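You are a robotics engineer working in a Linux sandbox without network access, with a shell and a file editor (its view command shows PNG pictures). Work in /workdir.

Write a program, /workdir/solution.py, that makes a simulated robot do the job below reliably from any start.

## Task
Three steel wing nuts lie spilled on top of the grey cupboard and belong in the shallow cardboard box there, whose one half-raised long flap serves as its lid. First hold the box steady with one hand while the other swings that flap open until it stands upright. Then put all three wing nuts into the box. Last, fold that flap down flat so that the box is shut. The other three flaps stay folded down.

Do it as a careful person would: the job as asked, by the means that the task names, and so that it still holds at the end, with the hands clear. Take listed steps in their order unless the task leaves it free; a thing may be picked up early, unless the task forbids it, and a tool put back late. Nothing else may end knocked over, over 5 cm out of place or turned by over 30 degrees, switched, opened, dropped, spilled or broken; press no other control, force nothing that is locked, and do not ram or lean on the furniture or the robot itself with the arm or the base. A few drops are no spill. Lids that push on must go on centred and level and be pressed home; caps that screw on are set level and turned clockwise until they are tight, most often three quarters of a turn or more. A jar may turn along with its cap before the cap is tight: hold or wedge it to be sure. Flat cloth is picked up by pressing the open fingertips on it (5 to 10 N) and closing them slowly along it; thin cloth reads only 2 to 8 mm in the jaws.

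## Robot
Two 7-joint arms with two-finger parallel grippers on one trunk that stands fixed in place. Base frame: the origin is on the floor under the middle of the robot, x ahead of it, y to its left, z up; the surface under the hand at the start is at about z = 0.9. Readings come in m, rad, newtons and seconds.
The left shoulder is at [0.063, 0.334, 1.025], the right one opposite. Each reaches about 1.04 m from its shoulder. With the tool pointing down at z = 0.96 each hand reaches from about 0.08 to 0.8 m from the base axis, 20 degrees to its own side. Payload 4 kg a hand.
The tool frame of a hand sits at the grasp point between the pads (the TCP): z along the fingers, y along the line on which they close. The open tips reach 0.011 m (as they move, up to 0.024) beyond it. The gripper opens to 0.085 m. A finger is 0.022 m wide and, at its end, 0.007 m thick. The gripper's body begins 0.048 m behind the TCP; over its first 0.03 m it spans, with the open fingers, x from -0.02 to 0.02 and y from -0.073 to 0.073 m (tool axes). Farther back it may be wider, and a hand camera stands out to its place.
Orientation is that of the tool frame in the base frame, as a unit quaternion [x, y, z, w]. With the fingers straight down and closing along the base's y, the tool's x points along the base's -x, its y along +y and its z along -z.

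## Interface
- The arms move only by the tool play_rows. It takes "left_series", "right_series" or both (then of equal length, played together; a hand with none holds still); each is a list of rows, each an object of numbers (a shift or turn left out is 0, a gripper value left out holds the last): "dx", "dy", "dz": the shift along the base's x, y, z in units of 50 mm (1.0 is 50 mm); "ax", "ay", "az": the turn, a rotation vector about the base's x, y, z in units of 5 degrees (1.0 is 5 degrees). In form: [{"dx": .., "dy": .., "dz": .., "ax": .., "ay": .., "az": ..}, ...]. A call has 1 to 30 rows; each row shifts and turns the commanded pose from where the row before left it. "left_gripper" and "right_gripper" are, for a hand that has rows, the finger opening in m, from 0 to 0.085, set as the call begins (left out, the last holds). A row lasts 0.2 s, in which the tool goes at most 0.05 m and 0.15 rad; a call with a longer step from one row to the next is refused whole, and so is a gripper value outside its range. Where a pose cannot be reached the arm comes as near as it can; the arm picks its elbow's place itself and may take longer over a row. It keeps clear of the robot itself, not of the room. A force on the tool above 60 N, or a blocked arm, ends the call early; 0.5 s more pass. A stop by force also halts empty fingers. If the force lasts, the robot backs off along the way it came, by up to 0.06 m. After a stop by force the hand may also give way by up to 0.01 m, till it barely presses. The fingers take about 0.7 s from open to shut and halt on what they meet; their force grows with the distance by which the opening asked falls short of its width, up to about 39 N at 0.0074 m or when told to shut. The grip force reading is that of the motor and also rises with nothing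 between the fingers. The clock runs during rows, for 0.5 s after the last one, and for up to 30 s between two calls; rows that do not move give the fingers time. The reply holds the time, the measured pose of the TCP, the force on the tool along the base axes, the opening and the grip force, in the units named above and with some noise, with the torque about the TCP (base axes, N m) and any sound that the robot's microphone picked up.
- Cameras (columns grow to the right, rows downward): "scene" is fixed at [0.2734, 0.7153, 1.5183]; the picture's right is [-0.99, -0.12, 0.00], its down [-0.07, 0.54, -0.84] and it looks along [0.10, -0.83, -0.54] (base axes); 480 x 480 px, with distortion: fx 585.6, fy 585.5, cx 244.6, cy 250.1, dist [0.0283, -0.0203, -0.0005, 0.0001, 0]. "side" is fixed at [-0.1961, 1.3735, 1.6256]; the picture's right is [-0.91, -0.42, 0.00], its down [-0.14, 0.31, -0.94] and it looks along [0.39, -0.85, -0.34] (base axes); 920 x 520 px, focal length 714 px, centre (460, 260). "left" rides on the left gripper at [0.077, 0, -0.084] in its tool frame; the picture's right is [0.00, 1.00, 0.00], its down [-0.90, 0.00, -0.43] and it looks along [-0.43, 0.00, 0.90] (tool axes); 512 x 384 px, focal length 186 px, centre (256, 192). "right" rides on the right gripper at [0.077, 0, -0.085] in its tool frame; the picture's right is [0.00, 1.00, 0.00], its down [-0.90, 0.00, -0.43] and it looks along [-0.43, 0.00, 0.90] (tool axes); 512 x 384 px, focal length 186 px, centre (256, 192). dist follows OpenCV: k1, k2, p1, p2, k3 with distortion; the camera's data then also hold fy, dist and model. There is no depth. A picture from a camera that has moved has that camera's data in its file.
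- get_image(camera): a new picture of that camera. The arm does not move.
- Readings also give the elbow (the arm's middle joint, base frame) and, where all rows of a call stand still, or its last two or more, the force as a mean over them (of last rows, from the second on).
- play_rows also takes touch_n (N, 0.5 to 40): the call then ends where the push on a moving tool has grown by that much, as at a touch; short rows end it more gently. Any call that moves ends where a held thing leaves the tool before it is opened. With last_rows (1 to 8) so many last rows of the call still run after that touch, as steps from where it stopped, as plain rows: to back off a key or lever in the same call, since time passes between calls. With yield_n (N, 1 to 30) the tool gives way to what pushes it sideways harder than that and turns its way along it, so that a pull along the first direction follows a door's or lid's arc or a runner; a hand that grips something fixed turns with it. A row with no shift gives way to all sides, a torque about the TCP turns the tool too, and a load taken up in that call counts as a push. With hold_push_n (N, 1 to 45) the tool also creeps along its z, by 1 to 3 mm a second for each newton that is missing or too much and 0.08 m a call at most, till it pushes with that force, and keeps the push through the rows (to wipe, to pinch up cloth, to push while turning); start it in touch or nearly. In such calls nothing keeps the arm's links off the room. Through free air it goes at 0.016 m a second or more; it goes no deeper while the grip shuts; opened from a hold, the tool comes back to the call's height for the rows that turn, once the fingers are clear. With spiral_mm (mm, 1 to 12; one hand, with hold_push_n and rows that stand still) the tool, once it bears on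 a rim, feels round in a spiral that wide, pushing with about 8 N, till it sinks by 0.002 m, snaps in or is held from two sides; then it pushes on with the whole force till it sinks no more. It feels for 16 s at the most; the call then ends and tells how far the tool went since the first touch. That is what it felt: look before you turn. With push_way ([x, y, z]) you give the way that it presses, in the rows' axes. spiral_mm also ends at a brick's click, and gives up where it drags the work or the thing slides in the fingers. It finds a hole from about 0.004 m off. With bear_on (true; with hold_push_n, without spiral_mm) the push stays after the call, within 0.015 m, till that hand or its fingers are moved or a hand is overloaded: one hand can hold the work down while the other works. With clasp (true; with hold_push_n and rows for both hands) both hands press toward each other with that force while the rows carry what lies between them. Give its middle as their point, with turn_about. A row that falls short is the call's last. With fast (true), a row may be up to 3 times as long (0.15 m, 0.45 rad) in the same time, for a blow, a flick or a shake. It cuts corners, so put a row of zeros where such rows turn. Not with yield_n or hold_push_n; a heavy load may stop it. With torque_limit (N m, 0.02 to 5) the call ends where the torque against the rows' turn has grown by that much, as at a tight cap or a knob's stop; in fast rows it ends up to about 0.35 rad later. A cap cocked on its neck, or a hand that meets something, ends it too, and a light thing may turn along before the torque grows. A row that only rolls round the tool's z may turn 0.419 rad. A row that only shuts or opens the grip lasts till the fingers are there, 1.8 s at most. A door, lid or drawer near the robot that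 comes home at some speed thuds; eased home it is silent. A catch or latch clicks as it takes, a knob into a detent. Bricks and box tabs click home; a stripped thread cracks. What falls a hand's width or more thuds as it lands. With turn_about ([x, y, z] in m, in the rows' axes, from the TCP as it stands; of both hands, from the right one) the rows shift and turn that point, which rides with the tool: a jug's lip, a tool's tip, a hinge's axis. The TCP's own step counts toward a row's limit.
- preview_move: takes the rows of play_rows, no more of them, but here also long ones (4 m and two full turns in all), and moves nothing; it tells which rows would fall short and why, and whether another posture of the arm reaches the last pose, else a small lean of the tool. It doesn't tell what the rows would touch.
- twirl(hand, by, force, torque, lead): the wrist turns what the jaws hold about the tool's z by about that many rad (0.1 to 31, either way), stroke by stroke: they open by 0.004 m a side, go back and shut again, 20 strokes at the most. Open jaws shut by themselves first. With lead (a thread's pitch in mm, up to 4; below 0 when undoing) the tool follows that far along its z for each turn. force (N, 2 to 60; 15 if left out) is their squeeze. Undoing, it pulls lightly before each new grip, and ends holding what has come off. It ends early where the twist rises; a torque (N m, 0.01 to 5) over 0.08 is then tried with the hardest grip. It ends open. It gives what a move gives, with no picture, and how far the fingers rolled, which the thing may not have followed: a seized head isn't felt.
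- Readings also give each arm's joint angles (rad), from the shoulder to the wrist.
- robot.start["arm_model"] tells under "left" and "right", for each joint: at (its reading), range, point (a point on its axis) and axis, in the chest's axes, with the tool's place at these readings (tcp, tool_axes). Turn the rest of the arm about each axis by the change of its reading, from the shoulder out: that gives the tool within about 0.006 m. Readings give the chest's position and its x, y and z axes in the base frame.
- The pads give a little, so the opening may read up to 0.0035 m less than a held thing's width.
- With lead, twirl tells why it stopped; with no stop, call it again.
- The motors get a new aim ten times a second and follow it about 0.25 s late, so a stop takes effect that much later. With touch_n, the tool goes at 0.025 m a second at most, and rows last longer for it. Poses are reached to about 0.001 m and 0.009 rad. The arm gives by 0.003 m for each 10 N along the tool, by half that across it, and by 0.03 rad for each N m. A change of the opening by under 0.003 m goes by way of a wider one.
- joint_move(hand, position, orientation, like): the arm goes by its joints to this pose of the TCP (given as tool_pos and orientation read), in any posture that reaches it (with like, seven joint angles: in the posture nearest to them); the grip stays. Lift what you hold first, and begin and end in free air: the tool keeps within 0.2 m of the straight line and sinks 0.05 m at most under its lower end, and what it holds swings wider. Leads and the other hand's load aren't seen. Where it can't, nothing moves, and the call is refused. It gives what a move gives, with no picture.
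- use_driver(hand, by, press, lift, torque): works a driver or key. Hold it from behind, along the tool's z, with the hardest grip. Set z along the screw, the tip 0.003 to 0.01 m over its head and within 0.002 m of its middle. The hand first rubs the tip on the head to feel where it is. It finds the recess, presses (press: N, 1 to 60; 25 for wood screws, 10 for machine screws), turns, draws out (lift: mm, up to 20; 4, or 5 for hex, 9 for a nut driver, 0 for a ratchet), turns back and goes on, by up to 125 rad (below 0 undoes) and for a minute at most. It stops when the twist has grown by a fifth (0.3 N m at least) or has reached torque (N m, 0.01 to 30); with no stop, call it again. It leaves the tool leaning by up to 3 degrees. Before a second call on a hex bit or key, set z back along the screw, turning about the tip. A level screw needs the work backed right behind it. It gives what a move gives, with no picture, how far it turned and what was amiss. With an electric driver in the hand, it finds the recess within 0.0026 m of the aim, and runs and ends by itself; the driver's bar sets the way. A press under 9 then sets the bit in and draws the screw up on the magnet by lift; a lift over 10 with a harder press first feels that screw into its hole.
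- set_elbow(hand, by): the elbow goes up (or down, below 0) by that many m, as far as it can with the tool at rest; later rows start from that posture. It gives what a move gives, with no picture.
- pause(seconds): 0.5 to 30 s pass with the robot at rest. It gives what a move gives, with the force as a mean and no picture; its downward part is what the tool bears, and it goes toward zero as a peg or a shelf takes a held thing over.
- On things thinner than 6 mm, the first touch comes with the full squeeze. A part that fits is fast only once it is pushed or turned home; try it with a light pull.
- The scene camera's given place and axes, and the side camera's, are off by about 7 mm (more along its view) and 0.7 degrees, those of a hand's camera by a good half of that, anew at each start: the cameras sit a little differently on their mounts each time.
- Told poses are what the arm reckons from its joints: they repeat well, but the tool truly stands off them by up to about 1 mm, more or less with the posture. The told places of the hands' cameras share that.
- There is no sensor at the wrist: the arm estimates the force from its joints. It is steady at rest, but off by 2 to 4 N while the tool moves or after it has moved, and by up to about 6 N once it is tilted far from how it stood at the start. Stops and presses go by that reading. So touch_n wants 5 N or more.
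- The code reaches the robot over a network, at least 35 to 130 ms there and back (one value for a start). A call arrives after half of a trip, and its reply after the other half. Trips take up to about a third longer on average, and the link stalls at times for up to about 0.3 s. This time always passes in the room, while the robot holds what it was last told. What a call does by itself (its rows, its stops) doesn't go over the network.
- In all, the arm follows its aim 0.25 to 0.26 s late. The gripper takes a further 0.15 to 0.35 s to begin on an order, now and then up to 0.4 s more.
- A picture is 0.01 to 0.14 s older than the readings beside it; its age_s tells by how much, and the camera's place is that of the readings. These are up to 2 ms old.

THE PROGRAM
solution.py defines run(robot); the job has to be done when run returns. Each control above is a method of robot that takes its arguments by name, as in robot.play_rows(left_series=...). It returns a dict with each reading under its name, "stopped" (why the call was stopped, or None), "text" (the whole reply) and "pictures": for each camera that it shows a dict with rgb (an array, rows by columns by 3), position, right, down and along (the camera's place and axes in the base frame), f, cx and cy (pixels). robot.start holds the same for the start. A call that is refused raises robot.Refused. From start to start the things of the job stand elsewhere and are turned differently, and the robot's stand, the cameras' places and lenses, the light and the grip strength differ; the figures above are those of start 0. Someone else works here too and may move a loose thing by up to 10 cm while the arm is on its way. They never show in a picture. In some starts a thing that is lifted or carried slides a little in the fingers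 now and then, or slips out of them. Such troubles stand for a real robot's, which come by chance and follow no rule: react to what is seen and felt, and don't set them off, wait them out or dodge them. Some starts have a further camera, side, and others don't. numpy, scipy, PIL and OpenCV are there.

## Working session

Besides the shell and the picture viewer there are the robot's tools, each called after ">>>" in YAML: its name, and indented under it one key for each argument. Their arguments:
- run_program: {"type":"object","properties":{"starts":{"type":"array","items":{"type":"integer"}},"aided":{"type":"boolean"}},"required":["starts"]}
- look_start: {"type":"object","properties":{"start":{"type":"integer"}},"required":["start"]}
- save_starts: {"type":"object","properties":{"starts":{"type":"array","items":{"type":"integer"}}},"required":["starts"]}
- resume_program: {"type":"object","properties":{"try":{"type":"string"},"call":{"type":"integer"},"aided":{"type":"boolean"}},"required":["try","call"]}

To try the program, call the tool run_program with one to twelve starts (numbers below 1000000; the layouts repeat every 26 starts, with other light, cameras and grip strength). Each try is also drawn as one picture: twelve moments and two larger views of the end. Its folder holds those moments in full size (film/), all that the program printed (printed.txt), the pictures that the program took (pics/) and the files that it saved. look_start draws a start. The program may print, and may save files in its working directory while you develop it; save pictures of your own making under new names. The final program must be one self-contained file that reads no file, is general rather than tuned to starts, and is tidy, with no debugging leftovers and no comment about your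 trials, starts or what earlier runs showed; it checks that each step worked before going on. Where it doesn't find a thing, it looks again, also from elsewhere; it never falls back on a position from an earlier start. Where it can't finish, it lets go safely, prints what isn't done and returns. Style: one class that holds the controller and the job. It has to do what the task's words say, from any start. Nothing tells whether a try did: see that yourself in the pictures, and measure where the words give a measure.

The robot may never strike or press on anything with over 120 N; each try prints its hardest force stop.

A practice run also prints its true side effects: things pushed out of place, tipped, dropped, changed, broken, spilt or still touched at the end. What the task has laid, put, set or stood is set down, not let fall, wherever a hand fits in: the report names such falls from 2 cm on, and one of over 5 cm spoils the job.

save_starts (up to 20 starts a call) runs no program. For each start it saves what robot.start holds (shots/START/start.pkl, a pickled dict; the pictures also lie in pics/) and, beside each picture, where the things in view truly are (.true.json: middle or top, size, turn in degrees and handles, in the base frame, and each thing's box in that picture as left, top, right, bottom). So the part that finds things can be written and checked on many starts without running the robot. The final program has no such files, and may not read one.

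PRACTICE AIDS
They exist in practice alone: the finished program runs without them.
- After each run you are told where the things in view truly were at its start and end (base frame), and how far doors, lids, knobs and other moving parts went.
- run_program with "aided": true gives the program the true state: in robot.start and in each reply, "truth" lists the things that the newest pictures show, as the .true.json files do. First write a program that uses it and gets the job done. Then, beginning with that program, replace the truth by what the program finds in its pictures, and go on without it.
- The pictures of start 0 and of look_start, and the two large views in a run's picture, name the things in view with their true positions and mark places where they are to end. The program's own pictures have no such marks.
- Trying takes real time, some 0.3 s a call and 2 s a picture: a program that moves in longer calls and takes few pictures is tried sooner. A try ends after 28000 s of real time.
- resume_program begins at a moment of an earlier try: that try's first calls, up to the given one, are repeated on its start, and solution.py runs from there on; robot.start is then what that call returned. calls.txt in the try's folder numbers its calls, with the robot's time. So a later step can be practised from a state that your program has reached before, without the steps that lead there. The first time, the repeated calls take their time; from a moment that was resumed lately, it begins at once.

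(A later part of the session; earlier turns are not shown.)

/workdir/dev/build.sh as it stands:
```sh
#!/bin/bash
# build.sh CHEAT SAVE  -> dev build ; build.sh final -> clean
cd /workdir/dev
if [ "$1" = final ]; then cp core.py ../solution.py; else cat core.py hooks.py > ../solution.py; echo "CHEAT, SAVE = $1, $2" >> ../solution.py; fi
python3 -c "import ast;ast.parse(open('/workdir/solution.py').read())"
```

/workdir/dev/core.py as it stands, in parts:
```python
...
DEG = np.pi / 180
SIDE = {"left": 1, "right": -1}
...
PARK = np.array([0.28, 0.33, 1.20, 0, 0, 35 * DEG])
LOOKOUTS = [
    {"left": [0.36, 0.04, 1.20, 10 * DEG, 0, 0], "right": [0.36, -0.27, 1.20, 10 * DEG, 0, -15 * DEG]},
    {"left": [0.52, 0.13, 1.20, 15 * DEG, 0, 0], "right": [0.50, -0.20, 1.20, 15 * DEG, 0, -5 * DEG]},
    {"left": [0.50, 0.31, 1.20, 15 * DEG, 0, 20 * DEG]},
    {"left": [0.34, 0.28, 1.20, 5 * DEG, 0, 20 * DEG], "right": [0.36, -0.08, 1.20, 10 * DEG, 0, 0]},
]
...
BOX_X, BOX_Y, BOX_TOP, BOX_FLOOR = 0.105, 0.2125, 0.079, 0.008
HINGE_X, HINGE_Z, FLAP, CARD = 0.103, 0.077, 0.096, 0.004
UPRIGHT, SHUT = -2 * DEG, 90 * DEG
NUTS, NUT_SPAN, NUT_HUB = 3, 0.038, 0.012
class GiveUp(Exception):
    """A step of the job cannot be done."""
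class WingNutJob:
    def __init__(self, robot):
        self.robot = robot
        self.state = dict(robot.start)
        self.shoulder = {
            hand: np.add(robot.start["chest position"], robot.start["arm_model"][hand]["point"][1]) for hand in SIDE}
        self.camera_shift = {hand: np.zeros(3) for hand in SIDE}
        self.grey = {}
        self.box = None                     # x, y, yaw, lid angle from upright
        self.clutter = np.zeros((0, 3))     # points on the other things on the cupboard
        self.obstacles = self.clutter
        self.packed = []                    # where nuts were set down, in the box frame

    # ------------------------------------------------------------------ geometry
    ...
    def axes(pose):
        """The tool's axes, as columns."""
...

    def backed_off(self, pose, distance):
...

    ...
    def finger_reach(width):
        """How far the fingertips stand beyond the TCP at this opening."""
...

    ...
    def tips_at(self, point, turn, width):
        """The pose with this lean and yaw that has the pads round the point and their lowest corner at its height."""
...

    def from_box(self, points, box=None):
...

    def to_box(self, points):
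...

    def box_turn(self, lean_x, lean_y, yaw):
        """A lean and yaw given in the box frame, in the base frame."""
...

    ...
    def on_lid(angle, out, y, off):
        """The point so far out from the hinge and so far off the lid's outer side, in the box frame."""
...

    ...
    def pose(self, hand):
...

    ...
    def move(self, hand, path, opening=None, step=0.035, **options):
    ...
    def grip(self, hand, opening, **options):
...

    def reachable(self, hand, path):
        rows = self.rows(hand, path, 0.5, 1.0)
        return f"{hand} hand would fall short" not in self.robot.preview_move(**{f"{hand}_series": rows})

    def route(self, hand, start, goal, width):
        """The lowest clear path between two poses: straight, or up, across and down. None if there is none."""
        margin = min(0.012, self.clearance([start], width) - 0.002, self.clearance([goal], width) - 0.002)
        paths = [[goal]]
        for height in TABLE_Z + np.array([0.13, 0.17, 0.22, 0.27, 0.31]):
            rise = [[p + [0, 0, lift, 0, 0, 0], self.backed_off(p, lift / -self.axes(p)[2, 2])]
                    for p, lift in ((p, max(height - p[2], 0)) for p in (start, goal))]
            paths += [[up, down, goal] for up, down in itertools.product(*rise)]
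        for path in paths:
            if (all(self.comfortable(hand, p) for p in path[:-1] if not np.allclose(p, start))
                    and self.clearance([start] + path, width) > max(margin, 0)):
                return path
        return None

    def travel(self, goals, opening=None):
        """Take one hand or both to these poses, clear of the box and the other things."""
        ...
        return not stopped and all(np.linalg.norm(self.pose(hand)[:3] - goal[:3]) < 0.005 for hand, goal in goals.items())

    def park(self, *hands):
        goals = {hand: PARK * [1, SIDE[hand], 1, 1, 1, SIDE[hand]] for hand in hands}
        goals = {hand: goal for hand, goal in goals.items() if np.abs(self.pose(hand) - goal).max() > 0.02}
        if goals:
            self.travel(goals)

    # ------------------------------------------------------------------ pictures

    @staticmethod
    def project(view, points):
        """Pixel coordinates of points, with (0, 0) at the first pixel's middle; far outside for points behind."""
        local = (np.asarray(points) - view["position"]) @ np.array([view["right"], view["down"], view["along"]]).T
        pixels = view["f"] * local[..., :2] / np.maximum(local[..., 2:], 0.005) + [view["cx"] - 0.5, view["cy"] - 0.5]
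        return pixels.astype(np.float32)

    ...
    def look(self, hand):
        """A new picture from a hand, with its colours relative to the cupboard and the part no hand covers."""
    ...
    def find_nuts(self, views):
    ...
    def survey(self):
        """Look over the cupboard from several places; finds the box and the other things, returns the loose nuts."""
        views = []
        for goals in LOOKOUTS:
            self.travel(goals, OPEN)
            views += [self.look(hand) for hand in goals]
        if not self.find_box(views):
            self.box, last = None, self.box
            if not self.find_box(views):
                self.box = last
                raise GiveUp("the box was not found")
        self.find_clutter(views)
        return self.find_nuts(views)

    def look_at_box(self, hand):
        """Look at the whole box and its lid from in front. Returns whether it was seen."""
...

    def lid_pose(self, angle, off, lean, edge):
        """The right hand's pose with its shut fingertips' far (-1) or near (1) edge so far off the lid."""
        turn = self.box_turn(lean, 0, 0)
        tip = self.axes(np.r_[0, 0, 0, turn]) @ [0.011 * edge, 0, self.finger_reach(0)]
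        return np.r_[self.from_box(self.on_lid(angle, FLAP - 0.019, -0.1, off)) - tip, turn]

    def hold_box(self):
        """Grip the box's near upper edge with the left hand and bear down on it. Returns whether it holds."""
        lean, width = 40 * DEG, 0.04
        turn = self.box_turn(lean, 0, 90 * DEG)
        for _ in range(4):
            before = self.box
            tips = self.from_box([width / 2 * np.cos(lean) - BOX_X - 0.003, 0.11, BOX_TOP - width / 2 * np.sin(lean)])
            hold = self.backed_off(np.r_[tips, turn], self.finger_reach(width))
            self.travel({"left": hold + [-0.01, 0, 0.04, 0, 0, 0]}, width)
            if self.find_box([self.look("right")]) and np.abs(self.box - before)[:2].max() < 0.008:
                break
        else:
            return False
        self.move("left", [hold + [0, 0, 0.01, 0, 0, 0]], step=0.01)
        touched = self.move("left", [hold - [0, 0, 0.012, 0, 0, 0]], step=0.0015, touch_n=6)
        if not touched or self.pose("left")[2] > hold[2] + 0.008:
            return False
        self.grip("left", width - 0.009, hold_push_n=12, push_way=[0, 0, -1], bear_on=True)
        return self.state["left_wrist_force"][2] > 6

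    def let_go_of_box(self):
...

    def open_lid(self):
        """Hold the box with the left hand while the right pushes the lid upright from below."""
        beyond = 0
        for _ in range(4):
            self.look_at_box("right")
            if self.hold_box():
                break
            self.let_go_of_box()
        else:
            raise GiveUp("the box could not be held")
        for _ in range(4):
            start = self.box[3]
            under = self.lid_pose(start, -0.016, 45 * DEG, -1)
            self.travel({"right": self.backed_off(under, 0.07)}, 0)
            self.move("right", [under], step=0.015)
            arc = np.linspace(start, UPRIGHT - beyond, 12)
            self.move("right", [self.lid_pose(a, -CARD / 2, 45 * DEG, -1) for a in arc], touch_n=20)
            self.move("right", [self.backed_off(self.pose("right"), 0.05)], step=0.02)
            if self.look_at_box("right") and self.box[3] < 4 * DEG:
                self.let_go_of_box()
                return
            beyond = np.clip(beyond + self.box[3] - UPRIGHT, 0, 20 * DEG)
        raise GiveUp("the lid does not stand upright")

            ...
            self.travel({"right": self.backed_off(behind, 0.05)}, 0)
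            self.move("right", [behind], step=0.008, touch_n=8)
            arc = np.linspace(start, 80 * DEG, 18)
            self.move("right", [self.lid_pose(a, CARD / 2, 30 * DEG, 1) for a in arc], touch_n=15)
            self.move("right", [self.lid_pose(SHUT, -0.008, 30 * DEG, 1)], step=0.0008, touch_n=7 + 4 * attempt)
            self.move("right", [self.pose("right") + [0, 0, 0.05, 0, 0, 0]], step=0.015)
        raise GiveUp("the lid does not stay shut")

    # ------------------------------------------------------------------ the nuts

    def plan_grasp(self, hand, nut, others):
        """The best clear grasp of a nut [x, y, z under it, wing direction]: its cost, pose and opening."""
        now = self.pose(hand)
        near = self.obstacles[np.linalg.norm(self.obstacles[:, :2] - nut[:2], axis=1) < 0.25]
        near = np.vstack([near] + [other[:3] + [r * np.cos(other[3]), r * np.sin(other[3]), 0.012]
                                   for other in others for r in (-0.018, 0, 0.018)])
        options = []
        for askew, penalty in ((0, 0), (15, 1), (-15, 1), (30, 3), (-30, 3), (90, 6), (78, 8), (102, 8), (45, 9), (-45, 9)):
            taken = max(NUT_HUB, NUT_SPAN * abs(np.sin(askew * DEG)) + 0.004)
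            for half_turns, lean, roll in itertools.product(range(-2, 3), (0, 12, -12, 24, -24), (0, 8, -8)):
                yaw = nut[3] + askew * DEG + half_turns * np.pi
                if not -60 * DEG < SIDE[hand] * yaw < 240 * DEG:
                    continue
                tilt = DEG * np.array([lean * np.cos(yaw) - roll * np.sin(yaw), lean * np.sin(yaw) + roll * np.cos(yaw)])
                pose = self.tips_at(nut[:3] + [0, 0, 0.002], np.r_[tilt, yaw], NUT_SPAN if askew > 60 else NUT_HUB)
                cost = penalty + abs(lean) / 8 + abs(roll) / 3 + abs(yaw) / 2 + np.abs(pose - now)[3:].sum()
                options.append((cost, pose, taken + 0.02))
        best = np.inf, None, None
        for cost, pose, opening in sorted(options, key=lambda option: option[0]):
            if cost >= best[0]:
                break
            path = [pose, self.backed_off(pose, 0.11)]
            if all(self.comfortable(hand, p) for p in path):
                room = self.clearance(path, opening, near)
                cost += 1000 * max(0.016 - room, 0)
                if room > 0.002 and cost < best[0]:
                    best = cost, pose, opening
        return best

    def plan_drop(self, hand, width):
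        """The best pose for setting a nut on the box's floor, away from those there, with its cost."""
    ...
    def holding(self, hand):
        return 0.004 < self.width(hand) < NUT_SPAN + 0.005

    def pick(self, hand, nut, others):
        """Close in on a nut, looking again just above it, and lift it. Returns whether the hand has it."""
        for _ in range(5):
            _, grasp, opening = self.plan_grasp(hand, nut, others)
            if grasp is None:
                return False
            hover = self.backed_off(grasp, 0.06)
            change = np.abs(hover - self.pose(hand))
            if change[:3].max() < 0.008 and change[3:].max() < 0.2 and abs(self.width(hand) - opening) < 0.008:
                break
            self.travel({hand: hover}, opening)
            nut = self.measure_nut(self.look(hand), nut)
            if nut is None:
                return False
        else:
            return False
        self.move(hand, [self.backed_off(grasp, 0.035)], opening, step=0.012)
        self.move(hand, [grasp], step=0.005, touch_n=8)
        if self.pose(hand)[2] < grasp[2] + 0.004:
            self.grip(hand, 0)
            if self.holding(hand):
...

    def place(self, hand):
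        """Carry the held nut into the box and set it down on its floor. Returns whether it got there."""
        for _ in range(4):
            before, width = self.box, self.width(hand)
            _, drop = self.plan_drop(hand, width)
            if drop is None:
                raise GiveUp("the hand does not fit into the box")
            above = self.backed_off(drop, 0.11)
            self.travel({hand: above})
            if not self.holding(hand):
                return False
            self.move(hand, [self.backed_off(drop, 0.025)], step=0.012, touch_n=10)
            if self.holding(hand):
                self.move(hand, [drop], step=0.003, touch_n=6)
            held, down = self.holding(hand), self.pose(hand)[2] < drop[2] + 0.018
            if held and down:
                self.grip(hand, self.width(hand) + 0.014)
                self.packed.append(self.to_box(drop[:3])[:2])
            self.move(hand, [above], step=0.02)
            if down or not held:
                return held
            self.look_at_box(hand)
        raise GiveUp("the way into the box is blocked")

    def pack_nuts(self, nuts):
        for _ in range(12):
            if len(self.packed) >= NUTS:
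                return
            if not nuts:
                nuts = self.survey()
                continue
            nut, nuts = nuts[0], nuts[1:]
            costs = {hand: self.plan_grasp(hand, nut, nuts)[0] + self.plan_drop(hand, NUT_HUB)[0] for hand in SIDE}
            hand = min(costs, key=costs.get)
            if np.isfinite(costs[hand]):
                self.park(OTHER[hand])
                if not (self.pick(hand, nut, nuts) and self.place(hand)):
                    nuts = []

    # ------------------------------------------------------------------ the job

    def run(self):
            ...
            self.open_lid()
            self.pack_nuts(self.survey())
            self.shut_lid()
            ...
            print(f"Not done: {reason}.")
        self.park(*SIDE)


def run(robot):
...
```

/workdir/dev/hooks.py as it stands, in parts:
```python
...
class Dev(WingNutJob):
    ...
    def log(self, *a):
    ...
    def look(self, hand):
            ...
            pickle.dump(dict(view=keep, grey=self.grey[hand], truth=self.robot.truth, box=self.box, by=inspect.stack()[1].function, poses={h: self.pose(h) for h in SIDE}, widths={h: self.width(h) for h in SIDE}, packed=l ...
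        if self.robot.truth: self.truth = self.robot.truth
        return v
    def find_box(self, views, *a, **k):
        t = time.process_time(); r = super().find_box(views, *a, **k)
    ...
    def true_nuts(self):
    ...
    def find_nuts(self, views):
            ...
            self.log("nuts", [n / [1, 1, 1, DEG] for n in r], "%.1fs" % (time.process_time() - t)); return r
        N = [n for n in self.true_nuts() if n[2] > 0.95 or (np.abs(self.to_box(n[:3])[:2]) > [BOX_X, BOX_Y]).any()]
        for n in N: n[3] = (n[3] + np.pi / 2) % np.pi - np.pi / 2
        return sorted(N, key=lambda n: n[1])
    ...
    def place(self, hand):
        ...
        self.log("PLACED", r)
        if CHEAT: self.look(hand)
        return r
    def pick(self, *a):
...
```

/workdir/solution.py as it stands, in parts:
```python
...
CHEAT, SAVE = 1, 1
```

View /workdir/dev/a.png

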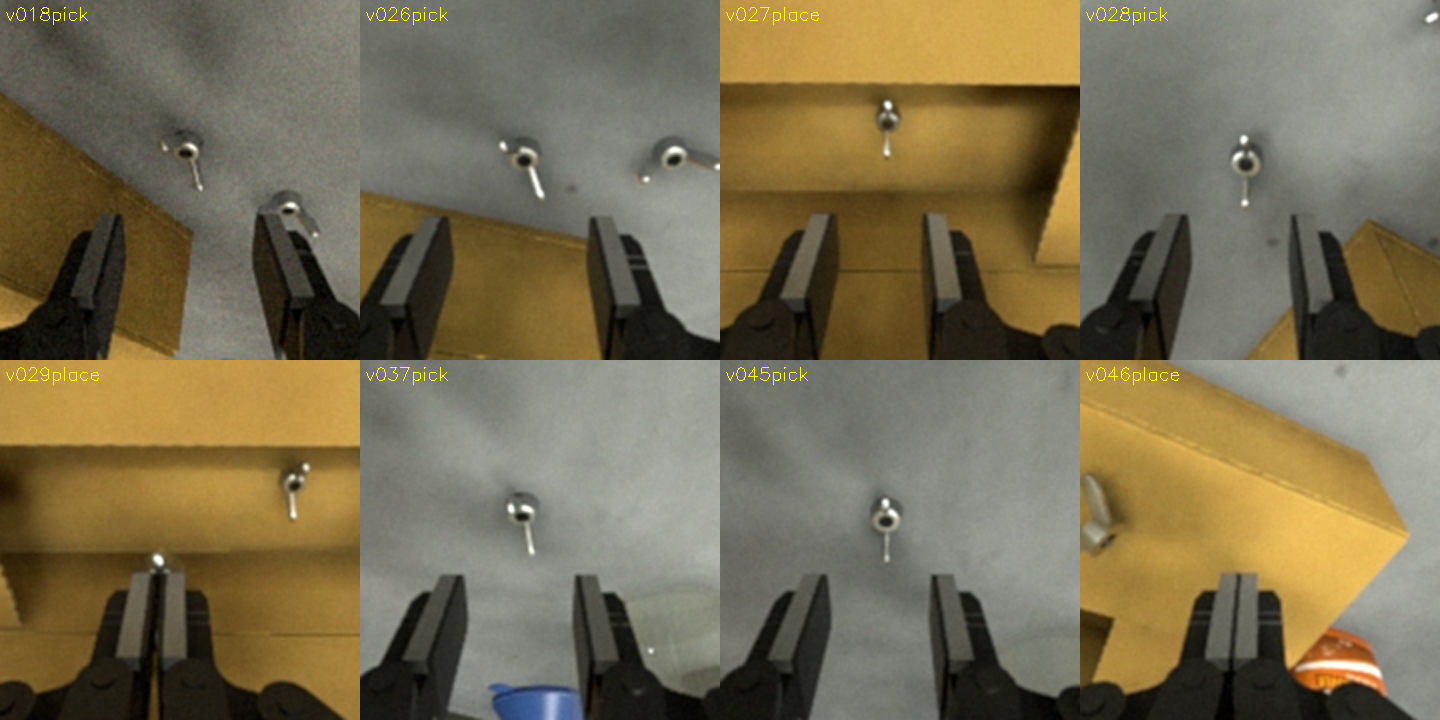

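```bash
cd /workdir/dev; cp core.py core_v1.py; python3 - <<'E'
s=open('core.py').read()
def rep(a,b):
    global s
    assert s.count(a)==1,(s.count(a),a)
    s=s.replace(a,b)
def between(a,b,new):
    global s
    i=s.index(a); j=s.index(b,i); s=s[:i]+new+s[j:]
rep("LOOKOUTS = [","POSTURE = [-0.1, -0.2, 0.0, 1.5, 0.0, 1.8, 2.6]\nLOOKOUTS = [")
rep("UPRIGHT, SHUT = -2 * DEG, 90 * DEG","OPENING_X, OPENING_Y = (FLAP - HINGE_X, HINGE_X - CARD / 2), BOX_Y - FLAP - CARD / 2\nUPRIGHT, SHUT = -1 * DEG, 90 * DEG")
rep("        self.packed = []                    # where nuts were set down, in the box frame\n",
    "        self.packed = []                    # where nuts lie in the box, in its frame\n        self.mishaps = {hand: 0 for hand in SIDE}\n")
between("    def reachable(self","    def route(","")
between("    def park(self","    # ------------------------------------------------------------------ pictures",'''    def park(self, *hands):
        """Take hands out of the way, and their arms back into the posture that leaves the wrist most room."""
        goals = {hand: PARK * [1, SIDE[hand], 1, 1, 1, SIDE[hand]] for hand in hands}
        away = {hand: goal for hand, goal in goals.items() if np.abs(self.pose(hand) - goal).max() > 0.02}
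        if away and not self.travel(away):
            self.travel({hand: np.r_[goal[:3], self.pose(hand)[3:]] for hand, goal in away.items()})
        for hand, goal in goals.items():
            twisted = np.abs(np.subtract(self.state[f"{hand}_joint angles"], POSTURE)).max() > 0.45
            if twisted and np.linalg.norm(self.pose(hand)[:3] - goal[:3]) < 0.1:
                orientation = Rotation.from_matrix(self.axes(goal)).as_quat()
                self.state.update(self.robot.joint_move(
                    hand=hand, position=goal[:3].tolist(), orientation=orientation.tolist(), like=POSTURE))

''')
rep('''        views = []
        for goals in LOOKOUTS:''','''        self.park(*SIDE)
        views = []
        for goals in LOOKOUTS:''')
between("    def lid_pose(","    def hold_box(",'''    def lid_pose(self, angle, out, off, turn, tip):
        """The pose with this turn that has a point of the tool so far out on the lid and so far off it."""
        turn = self.box_turn(*turn)
        return np.r_[self.from_box(self.on_lid(angle, out, LID_Y, off)) - self.axes(np.r_[0, 0, 0, turn]) @ tip, turn]

''')
rep("UPRIGHT, SHUT = -1 * DEG, 90 * DEG","UPRIGHT, SHUT = -1 * DEG, 90 * DEG\nHOLD_Y, LID_Y = 0.11, -0.09     # where along the box the left hand holds it and the right moves the lid")
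rep("- BOX_X - 0.003, 0.11, BOX_TOP","- BOX_X - 0.003, HOLD_Y, BOX_TOP")
between("    def open_lid(","    # ------------------------------------------------------------------ the nuts",'''    def push_lid_up(self, goal):
        """Push the lid from below, with the far edge of the shut fingertips, up to this angle."""
        def at(angle, off):
            return self.lid_pose(angle, FLAP - 0.019, off, [45 * DEG, 0, 0], [-0.011, 0, self.finger_reach(0)])

        start = self.box[3]
        if self.travel({"right": self.backed_off(at(start, -0.016), 0.07)}, 0):
            self.move("right", [at(start, -0.016)], step=0.015)
            self.move("right", [at(angle, -CARD / 2) for angle in np.linspace(start, goal, 12)], touch_n=15)
            self.move("right", [self.backed_off(self.pose("right"), 0.05)], step=0.02)

    def hook_lid(self):
        """Reach over the lid's edge with one fingertip, which fits in even close to a wall, and draw it halfway down."""
        def at(angle, out, off):
            return self.lid_pose(angle, out, off, [40 * DEG, 0, -90 * DEG], [0, width / 2, self.finger_reach(width)])

        start, width = self.box[3], 0.05
        if self.travel({"right": at(start, FLAP + 0.013, -0.015)}, width):
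            touched = self.move("right", [at(start, FLAP + 0.013, 0.017)], step=0.002, touch_n=6)
            lowering = self.from_box(self.on_lid(start, -0.021, 0, 0)) - self.from_box(self.on_lid(start, 0, 0, 0))
            over = self.pose("right") - [0.003 if touched else 0, 0, 0, 0, 0, 0]
            self.move("right", [over])
            self.move("right", [over + np.r_[lowering, 0, 0, 0]], step=0.003, touch_n=8)
            arc = np.linspace(start + 6 * DEG, 50 * DEG, 12)
            self.move("right", [at(a, FLAP - min(0.01 + 0.003 * k, 0.02), CARD / 2) for k, a in enumerate(arc)], touch_n=15)
            self.move("right", [self.backed_off(self.pose("right"), 0.05)], step=0.02)

    def press_lid(self, force):
        """Fold the leaning lid down, with the near edge of the shut fingertips, and press it flat."""
        def at(angle, off):
            return self.lid_pose(angle, FLAP - 0.022, off, [30 * DEG, 0, -15 * DEG], [0.011, 0, self.finger_reach(0)])

        start = min(self.box[3], 70 * DEG)
        if self.travel({"right": at(start, 0.03)}, 0):
            self.move("right", [at(angle, CARD / 2) for angle in np.linspace(start, 78 * DEG, 12)], touch_n=15)
            self.move("right", [at(SHUT, -0.008)], step=0.0008, touch_n=force)
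            self.move("right", [self.pose("right") + [0, 0, 0.05, 0, 0, 0]], step=0.015)

    def open_lid(self):
        """Hold the box with the left hand while the right swings the lid upright."""
        for _ in range(4):
            self.look_at_box("right")
            if self.hold_box():
                break
            self.let_go_of_box()
        else:
            raise GiveUp("the box could not be held")
        try:
            goal = UPRIGHT
            for _ in range(4):
                self.push_lid_up(goal)
                if self.look_at_box("right") and self.box[3] < 6 * DEG:
                    return
                goal -= np.clip(self.box[3] - UPRIGHT, 0, 6 * DEG)
            raise GiveUp("the lid does not stand upright")
        finally:
            self.let_go_of_box()

    def shut_lid(self):
        """Fold the lid down with the right hand until it is seen to lie flat."""
        self.park(*SIDE)
        presses = 0
        for _ in range(8):
            if not self.look_at_box("right"):
                self.survey()
                self.park(*SIDE)
            if presses and self.box[3] > 82 * DEG:
                return
            if self.box[3] < 35 * DEG:
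                self.hook_lid()
            else:
                self.press_lid(min(7 + 3 * presses, 16))
                presses += 1
        raise GiveUp("the lid does not stay shut")

''')
rep("return 0.004 < self.width(hand) < NUT_SPAN + 0.005","return 0.0012 < self.width(hand) < NUT_SPAN + 0.005")
rep("pose = self.tips_at(nut[:3] + [0, 0, 0.002], np.r_[tilt, yaw], NUT_SPAN if askew > 60 else NUT_HUB)",
    "pose = self.tips_at(nut[:3] + [0, 0, 0.0012], np.r_[tilt, yaw], NUT_SPAN if askew > 60 else NUT_HUB)")
rep("cost = penalty + abs(lean) / 8 + abs(roll) / 3 +","cost = penalty + lean ** 2 / 100 + abs(roll) / 2 +")
rep("cost += 1000 * max(0.016 - room, 0)","cost += 1200 * max(0.012 - room, 0) + 100 * max(0.025 - room, 0)")
rep('''            self.travel({hand: hover}, opening)
            nut = self''','''            if not self.travel({hand: hover}, opening):
                self.mishaps[hand] += 1
                return False
            nut = self''')
between("    def place(self","    # ------------------------------------------------------------------ the job",'''    def place(self, hand):
        """Carry the held nut into the box and set it down on its floor. Returns whether it got there."""
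        for _ in range(4):
            before = self.box
            _, drop = self.plan_drop(hand, self.width(hand))
            if drop is None:
                break
            above = self.backed_off(drop, 0.1)
            arrived = self.travel({hand: above})
            if not self.holding(hand):
                return False
            if not arrived:
                self.park(hand)
                continue
            self.move(hand, [self.backed_off(drop, 0.03)], step=0.02)
            if self.holding(hand):
                self.move(hand, [drop], step=0.003, touch_n=6)
            held, down = self.holding(hand), self.pose(hand)[2] < drop[2] + 0.025
            if held and down:
                self.grip(hand, self.width(hand) + 0.014)
            self.move(hand, [above], step=0.02)
            if down or not held:
                return held
            self.look_at_box(hand)
        raise GiveUp("the way into the box is blocked")

    def look_into_box(self, hand):
        """Note where nuts lie on the box's floor."""
        self.travel({hand: np.r_[self.from_box([0.05, 0.01 * SIDE[hand], 0.15]), self.box_turn(12 * DEG, 0, 12 * DEG * SIDE[hand])]})
        nuts = self.find_nuts([self.look(hand)])
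        self.packed = [self.to_box(nut[:3])[:2] for nut in nuts if self.inside(nut)]

    def inside(self, nut):
        x, y, z = self.to_box(nut[:3])
        return abs(x) < BOX_X and abs(y) < BOX_Y and z < BOX_TOP / 2

    def pack_nuts(self):
        nuts = []
        for _ in range(20):
            if len(self.packed) >= NUTS:
                return
            if not nuts:
                nuts = [nut for nut in self.survey() if not self.inside(nut)]
                continue
            nut, nuts = nuts[0], nuts[1:]
            costs = {hand: self.plan_grasp(hand, nut, nuts)[0] + self.plan_drop(hand, NUT_HUB)[0] + 8 * self.mishaps[hand]
                     for hand in SIDE}
            hand = min(costs, key=costs.get)
            if np.isfinite(costs[hand]):
                self.park(*SIDE)
                if self.pick(hand, nut, nuts):
                    self.place(hand)
                    self.look_into_box(hand)
        raise GiveUp("not all nuts are in the box")

''')
rep("self.pack_nuts(self.survey())","self.pack_nuts()")
open('core.py','w').write(s)
h=open('hooks.py').read()
h=h.replace('''        N = [n for n in self.true_nuts() if n[2] > 0.95 or (np.abs(self.to_box(n[:3])[:2]) > [BOX_X, BOX_Y]).any()]
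''','''        N = self.true_nuts()
''').replace("        if CHEAT: self.look(hand)\n","")
h=h.replace('''        if self.robot.truth: self.truth = self.robot.truth
''','''        if self.robot.truth: self.truth = self.robot.truth
        if self.robot.truth and sum(t["name"] == "wing nut" for t in self.truth) != 3: self.log("TRUTH NUTS", len(self.true_nuts()))
''')
h=h.replace("    def pick(self","""    def park(self, *hands):
        super().park(*hands)
        self.log("parked", *[np.round(self.state[h + "_joint angles"], 1) for h in hands])
    def pick(self""")
open('hooks.py','w').write(h)
E
./build.sh 1 1
```

```text
(no output)
```

>>> run_program:
  starts: [22,9,2,0]
  aided: true

```text
start 22: the program ran to its end; ended at 183 s after 98 calls; force stops 0; side effects: none; picture: runs/007_start22/film.png
truly, at the start (base frame, m): sample carton middle [0.681, -0.137, 0.937], turned 88.0 degrees; sample carton front flap middle [0.75, -0.139, 1.011], turned to 45.0 degrees (shut 90.0, open 0.0); wing nut middle [0.418, -0.223, 0.91], turned -173.0 degrees; sample carton top [0.681, -0.137, 0.908], turned 88.0 degrees; wing nut middle [0.473, -0.094, 0.91], turned 70.0 degrees; wing nut middle [0.405, 0.246, 0.91], turned -37.0 degrees; sample carton back flap middle [0.625, -0.135, 0.982], turned to 84.0 degrees (shut 90.0, open 0.0); glue remover spray trigger middle [0.67, 0.235, 1.08], turned to -0.0 degrees (shut 0.0, open 20.0); measuring jug middle [0.48, 0.365, 0.972], turned -90.0 degrees; sample carton left flap middle [0.676, -0.3, 0.972], turned to 89.4 degrees (shut 90.0, open 0.0); glue remover spray middle [0.67, 0.205, 1.012], turned -90.0 degrees; sample carton right flap middle [0.686, 0.026, 0.972], turned to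 89.4 degrees (shut 90.0, open 0.0)
truly, at the end (base frame, m): sample carton middle [0.695, -0.139, 0.937], turned 90.0 degrees; sample carton front flap middle [0.76, -0.139, 1.006], turned to 51.7 degrees (shut 90.0, open 0.0); wing nut middle [0.741, -0.18, 0.918], turned 178.0 degrees; sample carton top [0.695, -0.139, 0.908], turned 90.0 degrees; wing nut middle [0.743, -0.131, 0.918], turned 178.0 degrees; wing nut middle [0.744, -0.083, 0.918], turned -1.0 degrees; measuring jug middle [0.48, 0.365, 0.972], turned -90.0 degrees; lid middle [0.5, 0.544, 1.115], turned -90.0 degrees; gear oil bottle middle [0.5, 0.544, 1.011], turned -90.0 degrees; glue remover spray trigger middle [0.67, 0.235, 1.08], turned to -0.0 degrees (shut 0.0, open 20.0)
truly, parts that move: sample carton front flap turns from 90 (shut) to 0 (open) degrees: 45 at the start, -1.7 to 51.7 on the way, 51.7 at the end; sample carton back flap turns from 90 (shut) to 0 (open) degrees: 84 at the start, 84 to 90.6 on the way, 90.5 at the end; glue remover spray trigger turns from 0 (shut) to 20 (open) degrees: -0 at the start, -0 to -0 on the way, -0 at the end; sample carton left flap turns from 90 (shut) to 0 (open) degrees: 89.4 at the start, 89.4 to 90.1 on the way, 89.9 at the end; sample carton right flap turns from 90 (shut) to 0 (open) degrees: 89.4 at the start, 89.4 to 90.1 on the way, 89.9 at the end

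start 9: the program ran to its end; ended at 184 s after 101 calls; force stops 0; side effects: none; picture: runs/007_start9/film.png
truly, at the start (base frame, m): sample carton middle [0.528, -0.182, 0.937], turned 85.0 degrees; sample carton front flap middle [0.597, -0.188, 1.011], turned to 45.0 degrees (shut 90.0, open 0.0); wing nut middle [0.338, -0.076, 0.91], turned 58.0 degrees; sample carton top [0.528, -0.182, 0.908], turned 85.0 degrees; wing nut middle [0.359, -0.225, 0.91], turned -11.0 degrees; wing nut middle [0.517, 0.158, 0.91], turned 55.0 degrees; sample carton right flap middle [0.543, -0.019, 0.972], turned to 89.4 degrees (shut 90.0, open 0.0); glue remover spray trigger middle [0.62, 0.182, 1.08], turned to -0.0 degrees (shut 0.0, open 20.0); sample carton back flap middle [0.473, -0.177, 0.982], turned to 84.0 degrees (shut 90.0, open 0.0); sample carton left flap middle [0.513, -0.344, 0.972], turned to 89.4 degrees (shut 90.0, open 0.0); glue remover spray middle [0.62, 0.152, 1.012], turned -90.0 degrees; measuring jug middle [0.43, 0.312, 0.972], turned -90.0 degrees
truly, at the end (base frame, m): sample carton middle [0.531, -0.183, 0.937], turned 85.0 degrees; sample carton front flap middle [0.586, -0.188, 0.977], turned to 90.6 degrees (shut 90.0, open 0.0); wing nut middle [0.575, -0.225, 0.918], turned 175.0 degrees; wing nut middle [0.582, -0.154, 0.918], turned -5.0 degrees; wing nut middle [0.578, -0.19, 0.918], turned -6.0 degrees; measuring jug middle [0.43, 0.312, 0.972], turned -90.0 degrees; gear oil bottle middle [0.45, 0.491, 1.011], turned -90.0 degrees; sample carton left flap middle [0.516, -0.345, 0.972], turned to 90.0 degrees (shut 90.0, open 0.0); sample carton back flap middle [0.476, -0.178, 0.977], turned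 to 90.4 degrees (shut 90.0, open 0.0); glue remover spray trigger middle [0.62, 0.182, 1.08], turned to -0.0 degrees (shut 0.0, open 20.0); glue remover spray middle [0.62, 0.152, 1.012], turned -90.0 degrees; funnel middle [0.63, 0.411, 0.962], turned -90.0 degrees
truly, parts that move: sample carton front flap turns from 90 (shut) to 0 (open) degrees: 45 at the start, -2.1 to 90.6 on the way, 90.6 at the end; sample carton right flap turns from 90 (shut) to 0 (open) degrees: 89.4 at the start, 89.4 to 90 on the way, 90 at the end; glue remover spray trigger turns from 0 (shut) to 20 (open) degrees: -0 at the start, -0 to -0 on the way, -0 at the end; sample carton back flap turns from 90 (shut) to 0 (open) degrees: 84 at the start, 84 to 90.6 on the way, 90.4 at the end; sample carton left flap turns from 90 (shut) to 0 (open) degrees: 89.4 at the start, 89.4 to 90 on the way, 90 at the end

start 2: the program ran to its end; ended at 178 s after 102 calls; force stops 0; side effects: none; picture: runs/007_start2/film.png
truly, at the start (base frame, m): sample carton middle [0.612, -0.125, 0.937], turned 85.0 degrees; sample carton front flap middle [0.681, -0.131, 1.011], turned to 45.0 degrees (shut 90.0, open 0.0); wing nut middle [0.389, -0.189, 0.91], turned -59.0 degrees; wing nut middle [0.357, -0.093, 0.91], turned 103.0 degrees; wing nut middle [0.345, 0.188, 0.91], turned -138.0 degrees; glue remover spray trigger middle [0.62, 0.197, 1.08], turned to -0.0 degrees (shut 0.0, open 20.0); glue remover spray middle [0.62, 0.166, 1.012], turned -90.0 degrees; sample carton right flap middle [0.626, 0.037, 0.972], turned to 89.4 degrees (shut 90.0, open 0.0); sample carton back flap middle [0.556, -0.12, 0.982], turned to 84.0 degrees (shut 90.0, open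 0.0); measuring jug middle [0.43, 0.326, 0.972], turned -90.0 degrees; sample carton left flap middle [0.598, -0.287, 0.972], turned to 89.4 degrees (shut 90.0, open 0.0); lid middle [0.45, 0.506, 1.115], turned -90.0 degrees
truly, at the end (base frame, m): sample carton middle [0.634, -0.131, 0.937], turned 89.0 degrees; sample carton front flap middle [0.689, -0.132, 0.977], turned to 90.6 degrees (shut 90.0, open 0.0); wing nut middle [0.679, -0.095, 0.918], turned -2.0 degrees; wing nut middle [0.675, -0.168, 0.918], turned 178.0 degrees; wing nut middle [0.676, -0.132, 0.918], turned 177.0 degrees; lid middle [0.45, 0.506, 1.115], turned -90.0 degrees; measuring jug middle [0.43, 0.326, 0.972], turned -90.0 degrees; gear oil bottle middle [0.45, 0.506, 1.011], turned -90.0 degrees; glue remover spray trigger middle [0.62, 0.197, 1.08], turned to -0.0 degrees (shut 0.0, open 20.0); sample carton left flap middle [0.631, -0.294, 0.972], turned to 90.0 degrees (shut 90.0, open 0.0); sample carton back flap middle [0.578, -0.13, 0.977], turned to 90.4 degrees (shut 90.0, open 0.0); glue remover spray middle [0.62, 0.166, 1.012], turned -90.0 degrees
truly, parts that move: sample carton front flap turns from 90 (shut) to 0 (open) degrees: 45 at the start, -1.7 to 90.6 on the way, 90.6 at the end; glue remover spray trigger turns from 0 (shut) to 20 (open) degrees: -0 at the start, -0 to -0 on the way, -0 at the end; sample carton right flap turns from 90 (shut) to 0 (open) degrees: 89.4 at the start, 89.4 to 90.1 on the way, 90 at the end; sample carton back flap turns from 90 (shut) to 0 (open) degrees: 84 at the start, 84 to 90.6 on the way, 90.4 at the end; sample carton left flap turns from 90 (shut) to 0 (open) degrees: 89.4 at the start, 89.4 to 90.1 on the way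, 90 at the end

start 0: the program ran to its end; ended at 255 s after 180 calls; force stops 0; side effects: wing nut was let fall 3 cm into its place; picture: runs/007_start0/film.png
truly, at the start (base frame, m): sample carton middle [0.56, -0.086, 0.937], turned 90.0 degrees; sample carton front flap middle [0.629, -0.086, 1.011], turned to 45.0 degrees (shut 90.0, open 0.0); wing nut middle [0.405, 0.057, 0.91], turned -99.0 degrees; wing nut middle [0.388, 0.123, 0.91], turned -59.0 degrees; wing nut middle [0.421, 0.226, 0.91], turned 63.0 degrees; sample carton back flap middle [0.504, -0.086, 0.982], turned to 84.0 degrees (shut 90.0, open 0.0); sample carton right flap middle [0.56, 0.077, 0.972], turned to 89.4 degrees (shut 90.0, open 0.0); glue remover spray trigger middle [0.62, 0.235, 1.08], turned to -0.0 degrees (shut 0.0, open 20.0); sample carton left flap middle [0.56, -0.249, 0.972], turned to 89.4 degrees (shut 90.0, open 0.0); glue remover spray middle [0.62, 0.204, 1.012], turned -90.0 degrees; measuring jug middle [0.43, 0.364, 0.972], turned -90.0 degrees
truly, at the end (base frame, m): sample carton middle [0.562, -0.087, 0.937], turned 90.0 degrees; sample carton front flap middle [0.667, -0.087, 1.024], turned to -2.1 degrees (shut 90.0, open 0.0); wing nut middle [0.526, -0.031, 0.984], turned 28.0 degrees; wing nut middle [0.61, -0.052, 0.918], turned -14.0 degrees; wing nut middle [0.604, -0.123, 0.918], turned -2.0 degrees; measuring jug middle [0.43, 0.364, 0.972], turned -90.0 degrees; lid middle [0.45, 0.544, 1.115], turned -90.0 degrees; gear oil bottle middle [0.45, 0.544, 1.011], turned -90.0 degrees; sample carton left flap middle [0.562, -0.25, 0.972], turned to 90.2 degrees (shut 90.0, open 0.0); glue remover spray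 trigger middle [0.62, 0.235, 1.08], turned to -0.0 degrees (shut 0.0, open 20.0); sample carton back flap middle [0.506, -0.087, 0.977], turned to 90.6 degrees (shut 90.0, open 0.0); glue remover spray middle [0.62, 0.204, 1.012], turned -90.0 degrees; sample carton right flap middle [0.562, 0.076, 0.972], turned to 90.2 degrees (shut 90.0, open 0.0)
truly, parts that move: sample carton front flap turns from 90 (shut) to 0 (open) degrees: 45 at the start, -2.1 to 45 on the way, -2.1 at the end; sample carton back flap turns from 90 (shut) to 0 (open) degrees: 84 at the start, 84 to 90.6 on the way, 90.6 at the end; sample carton right flap turns from 90 (shut) to 0 (open) degrees: 89.4 at the start, 89.4 to 90.4 on the way, 90.2 at the end; glue remover spray trigger turns from 0 (shut) to 20 (open) degrees: -0 at the start, -0 to -0 on the way, -0 at the end; sample carton left flap turns from 90 (shut) to 0 (open) degrees: 89.4 at the start, 89.4 to 90.4 on the way, 90.2 at the end
Not done: not all nuts are in the box.
```

```bash
cd /workdir; for s in 22 2; do echo == $s; tail -32 runs/007_start$s/log.txt | grep -v " look" | cut -c1-200; done
```

```text
== 22
 132.2   play right 5 0 None [  0.404   0.244   0.928   3.099   7.581 -21.854] w 0.0127 F [0.9, -0.6, 2.8] J [ 0.7  1.  -0.8  0.9  0.6  1.3  1.4] E1.27 
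 133.4   play right 3 None None [  0.402   0.239   0.956   2.986   7.478 -22.192] w 0.0127 F [0.4, 0.1, -1.4] J [ 0.8  0.9 -0.8  0.9  0.6  1.4  1.4] E1.28 
 133.4 PICKED True 0.0127
 133.4 drop right 0.0127 7.3 [0.039 0.056 0.036] [10.431 11.627 -2.09 ] room 0.005 0.1s
 137.9   play right 15 None None [ 0.712 -0.107  1.032 10.307 11.089 -1.966] w 0.0127 F [-0.3, -1.3, 0.0] J [ 0.   0.9 -0.9  0.7  0.6  1.5  2.6] E1.28 
 140.0   play right 4 None None [ 0.725 -0.094  0.966 10.45  11.636 -2.197] w 0.0127 F [1.0, -2.0, -0.1] J [ 0.   1.  -0.9  0.8  0.6  1.3  2.5] E1.26 
 142.8   play right 11 None 6 [ 0.731 -0.089  0.936 10.45  11.636 -2.197] w 0.0127 F [1.9, 0.4, 1.6] J [ 0.   1.  -0.9  0.8  0.6  1.3  2.5] E1.25 
 144.8   play right 5 0.0267 None [ 0.73  -0.088  0.936 10.452 11.886 -2.083] w 0.0268 F [1.8, -0.5, 1.9] J [ 0.   1.  -0.9  0.8  0.6  1.3  2.5] E1.25 
 146.4   play right 5 None None [ 0.712 -0.109  1.031 10.452 11.886 -2.083] w 0.0268 F [0.3, -0.6, -1.7] J [ 0.   0.9 -0.9  0.7  0.6  1.4  2.6] E1.28 
 146.4 PLACED True
 147.9   play right 4 None None [  0.739  -0.153   1.051  11.823  -0.755 -13.978] w 0.0268 F [2.3, 1.0, 0.3] J [ 0.2  1.  -0.7  0.4  0.7  1.7  2.5] E1.26 
 152.1   play right 13 None None [  0.281  -0.331   1.199   0.      0.    -35.275] w 0.0268 F [2.1, 0.4, 0.6] J [-1.  -0.3 -0.6  1.5 -0.2  1.8  2.8] E1.43 
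 155.8 parked [-0.5 -0.2 -0.3  1.5 -0.1  1.8  2.7] [-0.1 -0.2 -0.1  1.5 -0.   1.8  2.6]
 158.1   play right 8 None None [ 0.528 -0.196  1.189 24.942 -0.832 -2.23 ] w 0.0268 F [0.8, -1.7, 0.0] J [ 0.2  0.1 -0.3  1.4  0.2  1.3  2.7] E1.44 
 158.1 box True 1 [ 0.689 -0.137 -2.271  0.294] match 0.98 true ([0.684, -0.137], -2.0, [-1.7]) 0.0s
 162.0   play right 15 0.05 None [  0.738  -0.23    1.086  39.988  -1.639 -92.328] w 0.0499 F [0.1, 0.5, 1.3] J [0.3 0.5 0.1 1.4 0.2 0.6 1.2] E1.40 
 165.7   play right 17 None 6 [  0.764  -0.23    1.087  39.988  -1.639 -92.328] w 0.0499 F [-1.7, -0.8, 1.1] J [0.3 0.5 0.1 1.3 0.2 0.7 1.2] E1.39 stopped in row 16 (right hand): TOUCH
 166.5   play right 1 None None [  0.762  -0.229   1.087  39.992  -1.474 -92.328] w 0.0499 F [1.2, 0.2, 1.0] J [0.3 0.5 0.1 1.3 0.2 0.7 1.2] E1.39 
 168.7   play right 8 None 8 [  0.761  -0.23    1.065  39.988  -1.639 -92.328] w 0.0499 F [1.2, 0.2, 2.7] J [0.3 0.5 0.1 1.3 0.2 0.6 1.2] E1.39 
 172.3   play right 12 None 15 [  0.698  -0.227   1.027  39.988  -1.639 -92.328] w 0.0499 F [0.9, -0.2, 2.3] J [0.3 0.4 0.2 1.6 0.3 0.4 1.1] E1.41 
 173.5   play right 3 None None [  0.666  -0.226   1.065  39.914  -1.555 -92.328] w 0.0499 F [0.9, -0.8, 1.1] J [0.4 0.3 0.1 1.7 0.3 0.5 1.1] E1.42 
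 177.1   play right 15 None None [ 0.527 -0.19   1.19  25.162 -1.131 -1.996] w 0.0499 F [1.9, 0.1, 1.3] J [ 0.2  0.1 -0.2  1.4  0.2  1.3  2.6] E1.44 
 177.1 box True 1 [ 0.689 -0.137 -2.297 93.865] match 0.98 true ([0.684, -0.137], -2.0, [48.2]) 0.0s
 179.3   play right 7 0 None [  0.721  -0.229   1.066  30.088  -1.02  -17.15 ] w 0.0 F [-12.0, 0.1, 12.7] J [ 0.2  0.5 -0.1  1.2  0.2  0.9  2.5] E1.39 
 181.1   play right 6 None None [ 0.53  -0.193  1.181 25.046 -1.117 -2.465] w 0.0 F [1.2, -0.8, 1.2] J [ 0.2  0.1 -0.2  1.4  0.2  1.2  2.6] E1.44 
 181.1 box True 1 [ 0.699 -0.14  -0.159 92.455] match 0.98 true ([0.695, -0.139], 0.0, [51.7]) 0.0s
 183.4   play right 8 None None [  0.28   -0.33    1.2     0.179   0.184 -35.166] w 0.0 F [2.2, 0.3, 0.5] J [ 0.  -0.2  0.   1.5 -0.   1.8  2.5] E1.44 
 183.4 parked [-0.5 -0.2 -0.3  1.5 -0.1  1.8  2.7] [ 0.  -0.2  0.   1.5 -0.   1.8  2.5]
== 2
 122.1 drop right 0.0124 5.3 [ 0.039 -0.     0.034] [ 9.961 -0.879 -5.041] room 0.011 0.1s
 125.5   play right 14 None None [ 0.64  -0.128  1.032  9.961 -0.775 -4.949] w 0.0124 F [0.2, -1.9, 0.7] J [ 0.2  0.7 -0.4  1.   0.3  1.4  2.5] E1.35 
 126.9   play right 4 None None [ 0.651 -0.128  0.962  9.961 -0.775 -4.949] w 0.0124 F [1.4, -1.2, 0.7] J [ 0.2  0.7 -0.4  1.1  0.4  1.2  2.5] E1.34 
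 129.4   play right 10 None 6 [ 0.657 -0.129  0.935  9.962 -0.765 -4.834] w 0.0124 F [1.6, -0.9, 0.7] J [ 0.2  0.8 -0.4  1.1  0.4  1.1  2.5] E1.33 
 131.3   play right 5 0.0264 None [ 0.657 -0.129  0.935  9.956 -0.815 -5.409] w 0.0269 F [1.4, -1.5, 1.2] J [ 0.2  0.8 -0.4  1.1  0.4  1.1  2.5] E1.33 
 132.9   play right 5 None None [ 0.638 -0.127  1.033  9.842 -0.885 -4.949] w 0.0269 F [0.7, -0.7, 1.0] J [ 0.2  0.7 -0.4  1.   0.4  1.4  2.5] E1.35 
 132.9 PLACED True
 133.9   play right 2 None None [  0.667  -0.14    1.049  11.892  -1.184 -16.879] w 0.0269 F [0.5, -0.4, -0.1] J [ 0.2  0.7 -0.4  0.9  0.3  1.4  2.4] E1.35 
 137.1   play right 12 None None [  0.28   -0.33    1.2     0.109  -0.034 -34.913] w 0.0269 F [0.9, -0.9, 1.0] J [-0.3 -0.2 -0.2  1.5 -0.   1.8  2.6] E1.44 
 137.1 parked [-0.3 -0.2 -0.2  1.5 -0.   1.8  2.6] [-0.3 -0.2 -0.2  1.5 -0.   1.8  2.6]
 140.0   play right 8 None None [ 0.454 -0.172  1.19  24.996 -2.104 -5.402] w 0.0269 F [1.1, -1.0, 1.0] J [ 0.   0.  -0.6  1.5  0.3  1.3  2.4] E1.45 
 140.0 box True 1 [ 0.617 -0.123 -4.734  0.396] match 0.98 true ([0.614, -0.126], -5.0, [-1.7]) 0.0s
 143.6   play right 14 0.05 None [  0.663  -0.217   1.086  39.674  -3.094 -94.395] w 0.0497 F [0.7, -0.5, 0.8] J [ 0.1  0.3 -0.2  1.6  0.6  0.7  0.8] E1.42 
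 148.3   play right 17 None 6 [  0.695  -0.22    1.087  39.645  -3.438 -94.912] w 0.0497 F [-0.1, -1.3, 1.3] J [ 0.1  0.4 -0.2  1.5  0.5  0.7  0.9] E1.41 
 149.0   play right 1 None None [  0.696  -0.22    1.087  39.645  -3.438 -94.912] w 0.0497 F [-0.3, -1.4, 1.4] J [ 0.1  0.4 -0.2  1.5  0.5  0.7  0.9] E1.41 
 151.0   play right 7 None 8 [  0.695  -0.22    1.066  39.645  -3.438 -94.912] w 0.0497 F [1.4, -2.2, 2.5] J [ 0.1  0.4 -0.2  1.5  0.6  0.6  0.8] E1.41 
 154.9   play right 12 None 15 [  0.623  -0.214   1.028  40.203  -3.211 -94.664] w 0.0497 F [1.3, -0.8, 2.9] J [ 0.2  0.3 -0.1  1.8  0.7  0.5  0.6] E1.43 
 156.0   play right 3 None None [  0.591  -0.211   1.066  40.203  -3.211 -94.664] w 0.0497 F [0.5, -2.6, 1.8] J [ 0.2  0.2 -0.2  1.8  0.7  0.6  0.6] E1.44 
 159.7   play right 15 None None [ 0.453 -0.17   1.19  24.749 -2.311 -4.811] w 0.0497 F [1.2, -0.6, 2.4] J [ 0.2  0.  -0.4  1.5  0.3  1.3  2.5] E1.45 
 159.7 box True 1 [ 0.617 -0.123 -4.661 93.917] match 0.98 true ([0.614, -0.126], -5.0, [49.6]) 0.1s
 161.8   play right 7 0 None [  0.651  -0.219   1.056  29.791  -2.544 -19.549] w 0.0 F [1.4, -1.2, 1.0] J [ 0.1  0.4 -0.3  1.5  0.4  0.8  2.3] E1.41 
 165.6   play right 12 None 15 [  0.637  -0.218   1.021  30.036  -2.438 -19.432] w 0.0 F [1.1, -2.3, 1.8] J [ 0.1  0.4 -0.3  1.6  0.5  0.7  2.2] E1.42 
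 172.1   play right 33 None 7 [  0.637  -0.218   1.004  30.325  -2.332 -20.174] w 0.0 F [0.8, -1.4, 3.0] J [ 0.1  0.4 -0.2  1.6  0.5  0.7  2.2] E1.41 stopped in row 29 (right hand): TOUCH
 173.5   play right 4 None None [  0.637  -0.218   1.054  30.325  -2.332 -20.174] w 0.0 F [0.4, -1.6, 0.4] J [ 0.1  0.4 -0.3  1.5  0.4  0.8  2.2] E1.42 
 176.1   play right 6 None None [ 0.453 -0.169  1.19  24.767 -2.095 -4.342] w 0.0 F [0.9, -1.7, 1.8] J [ 0.1  0.  -0.4  1.5  0.3  1.3  2.5] E1.45 
 176.1 box True 1 [ 0.637 -0.128 -0.875 92.292] match 0.98 true ([0.634, -0.131], -1.0, [90.6]) 0.0s
 178.3   play right 8 None None [  0.28   -0.33    1.2     0.397   0.115 -35.166] w 0.0 F [0.9, -1.8, 0.1] J [-0.1 -0.2 -0.1  1.5 -0.   1.8  2.6] E1.44 
 178.3 parked [-0.3 -0.2 -0.2  1.5 -0.   1.8  2.6] [-0.1 -0.2 -0.1  1.5 -0.   1.8  2.6]
```

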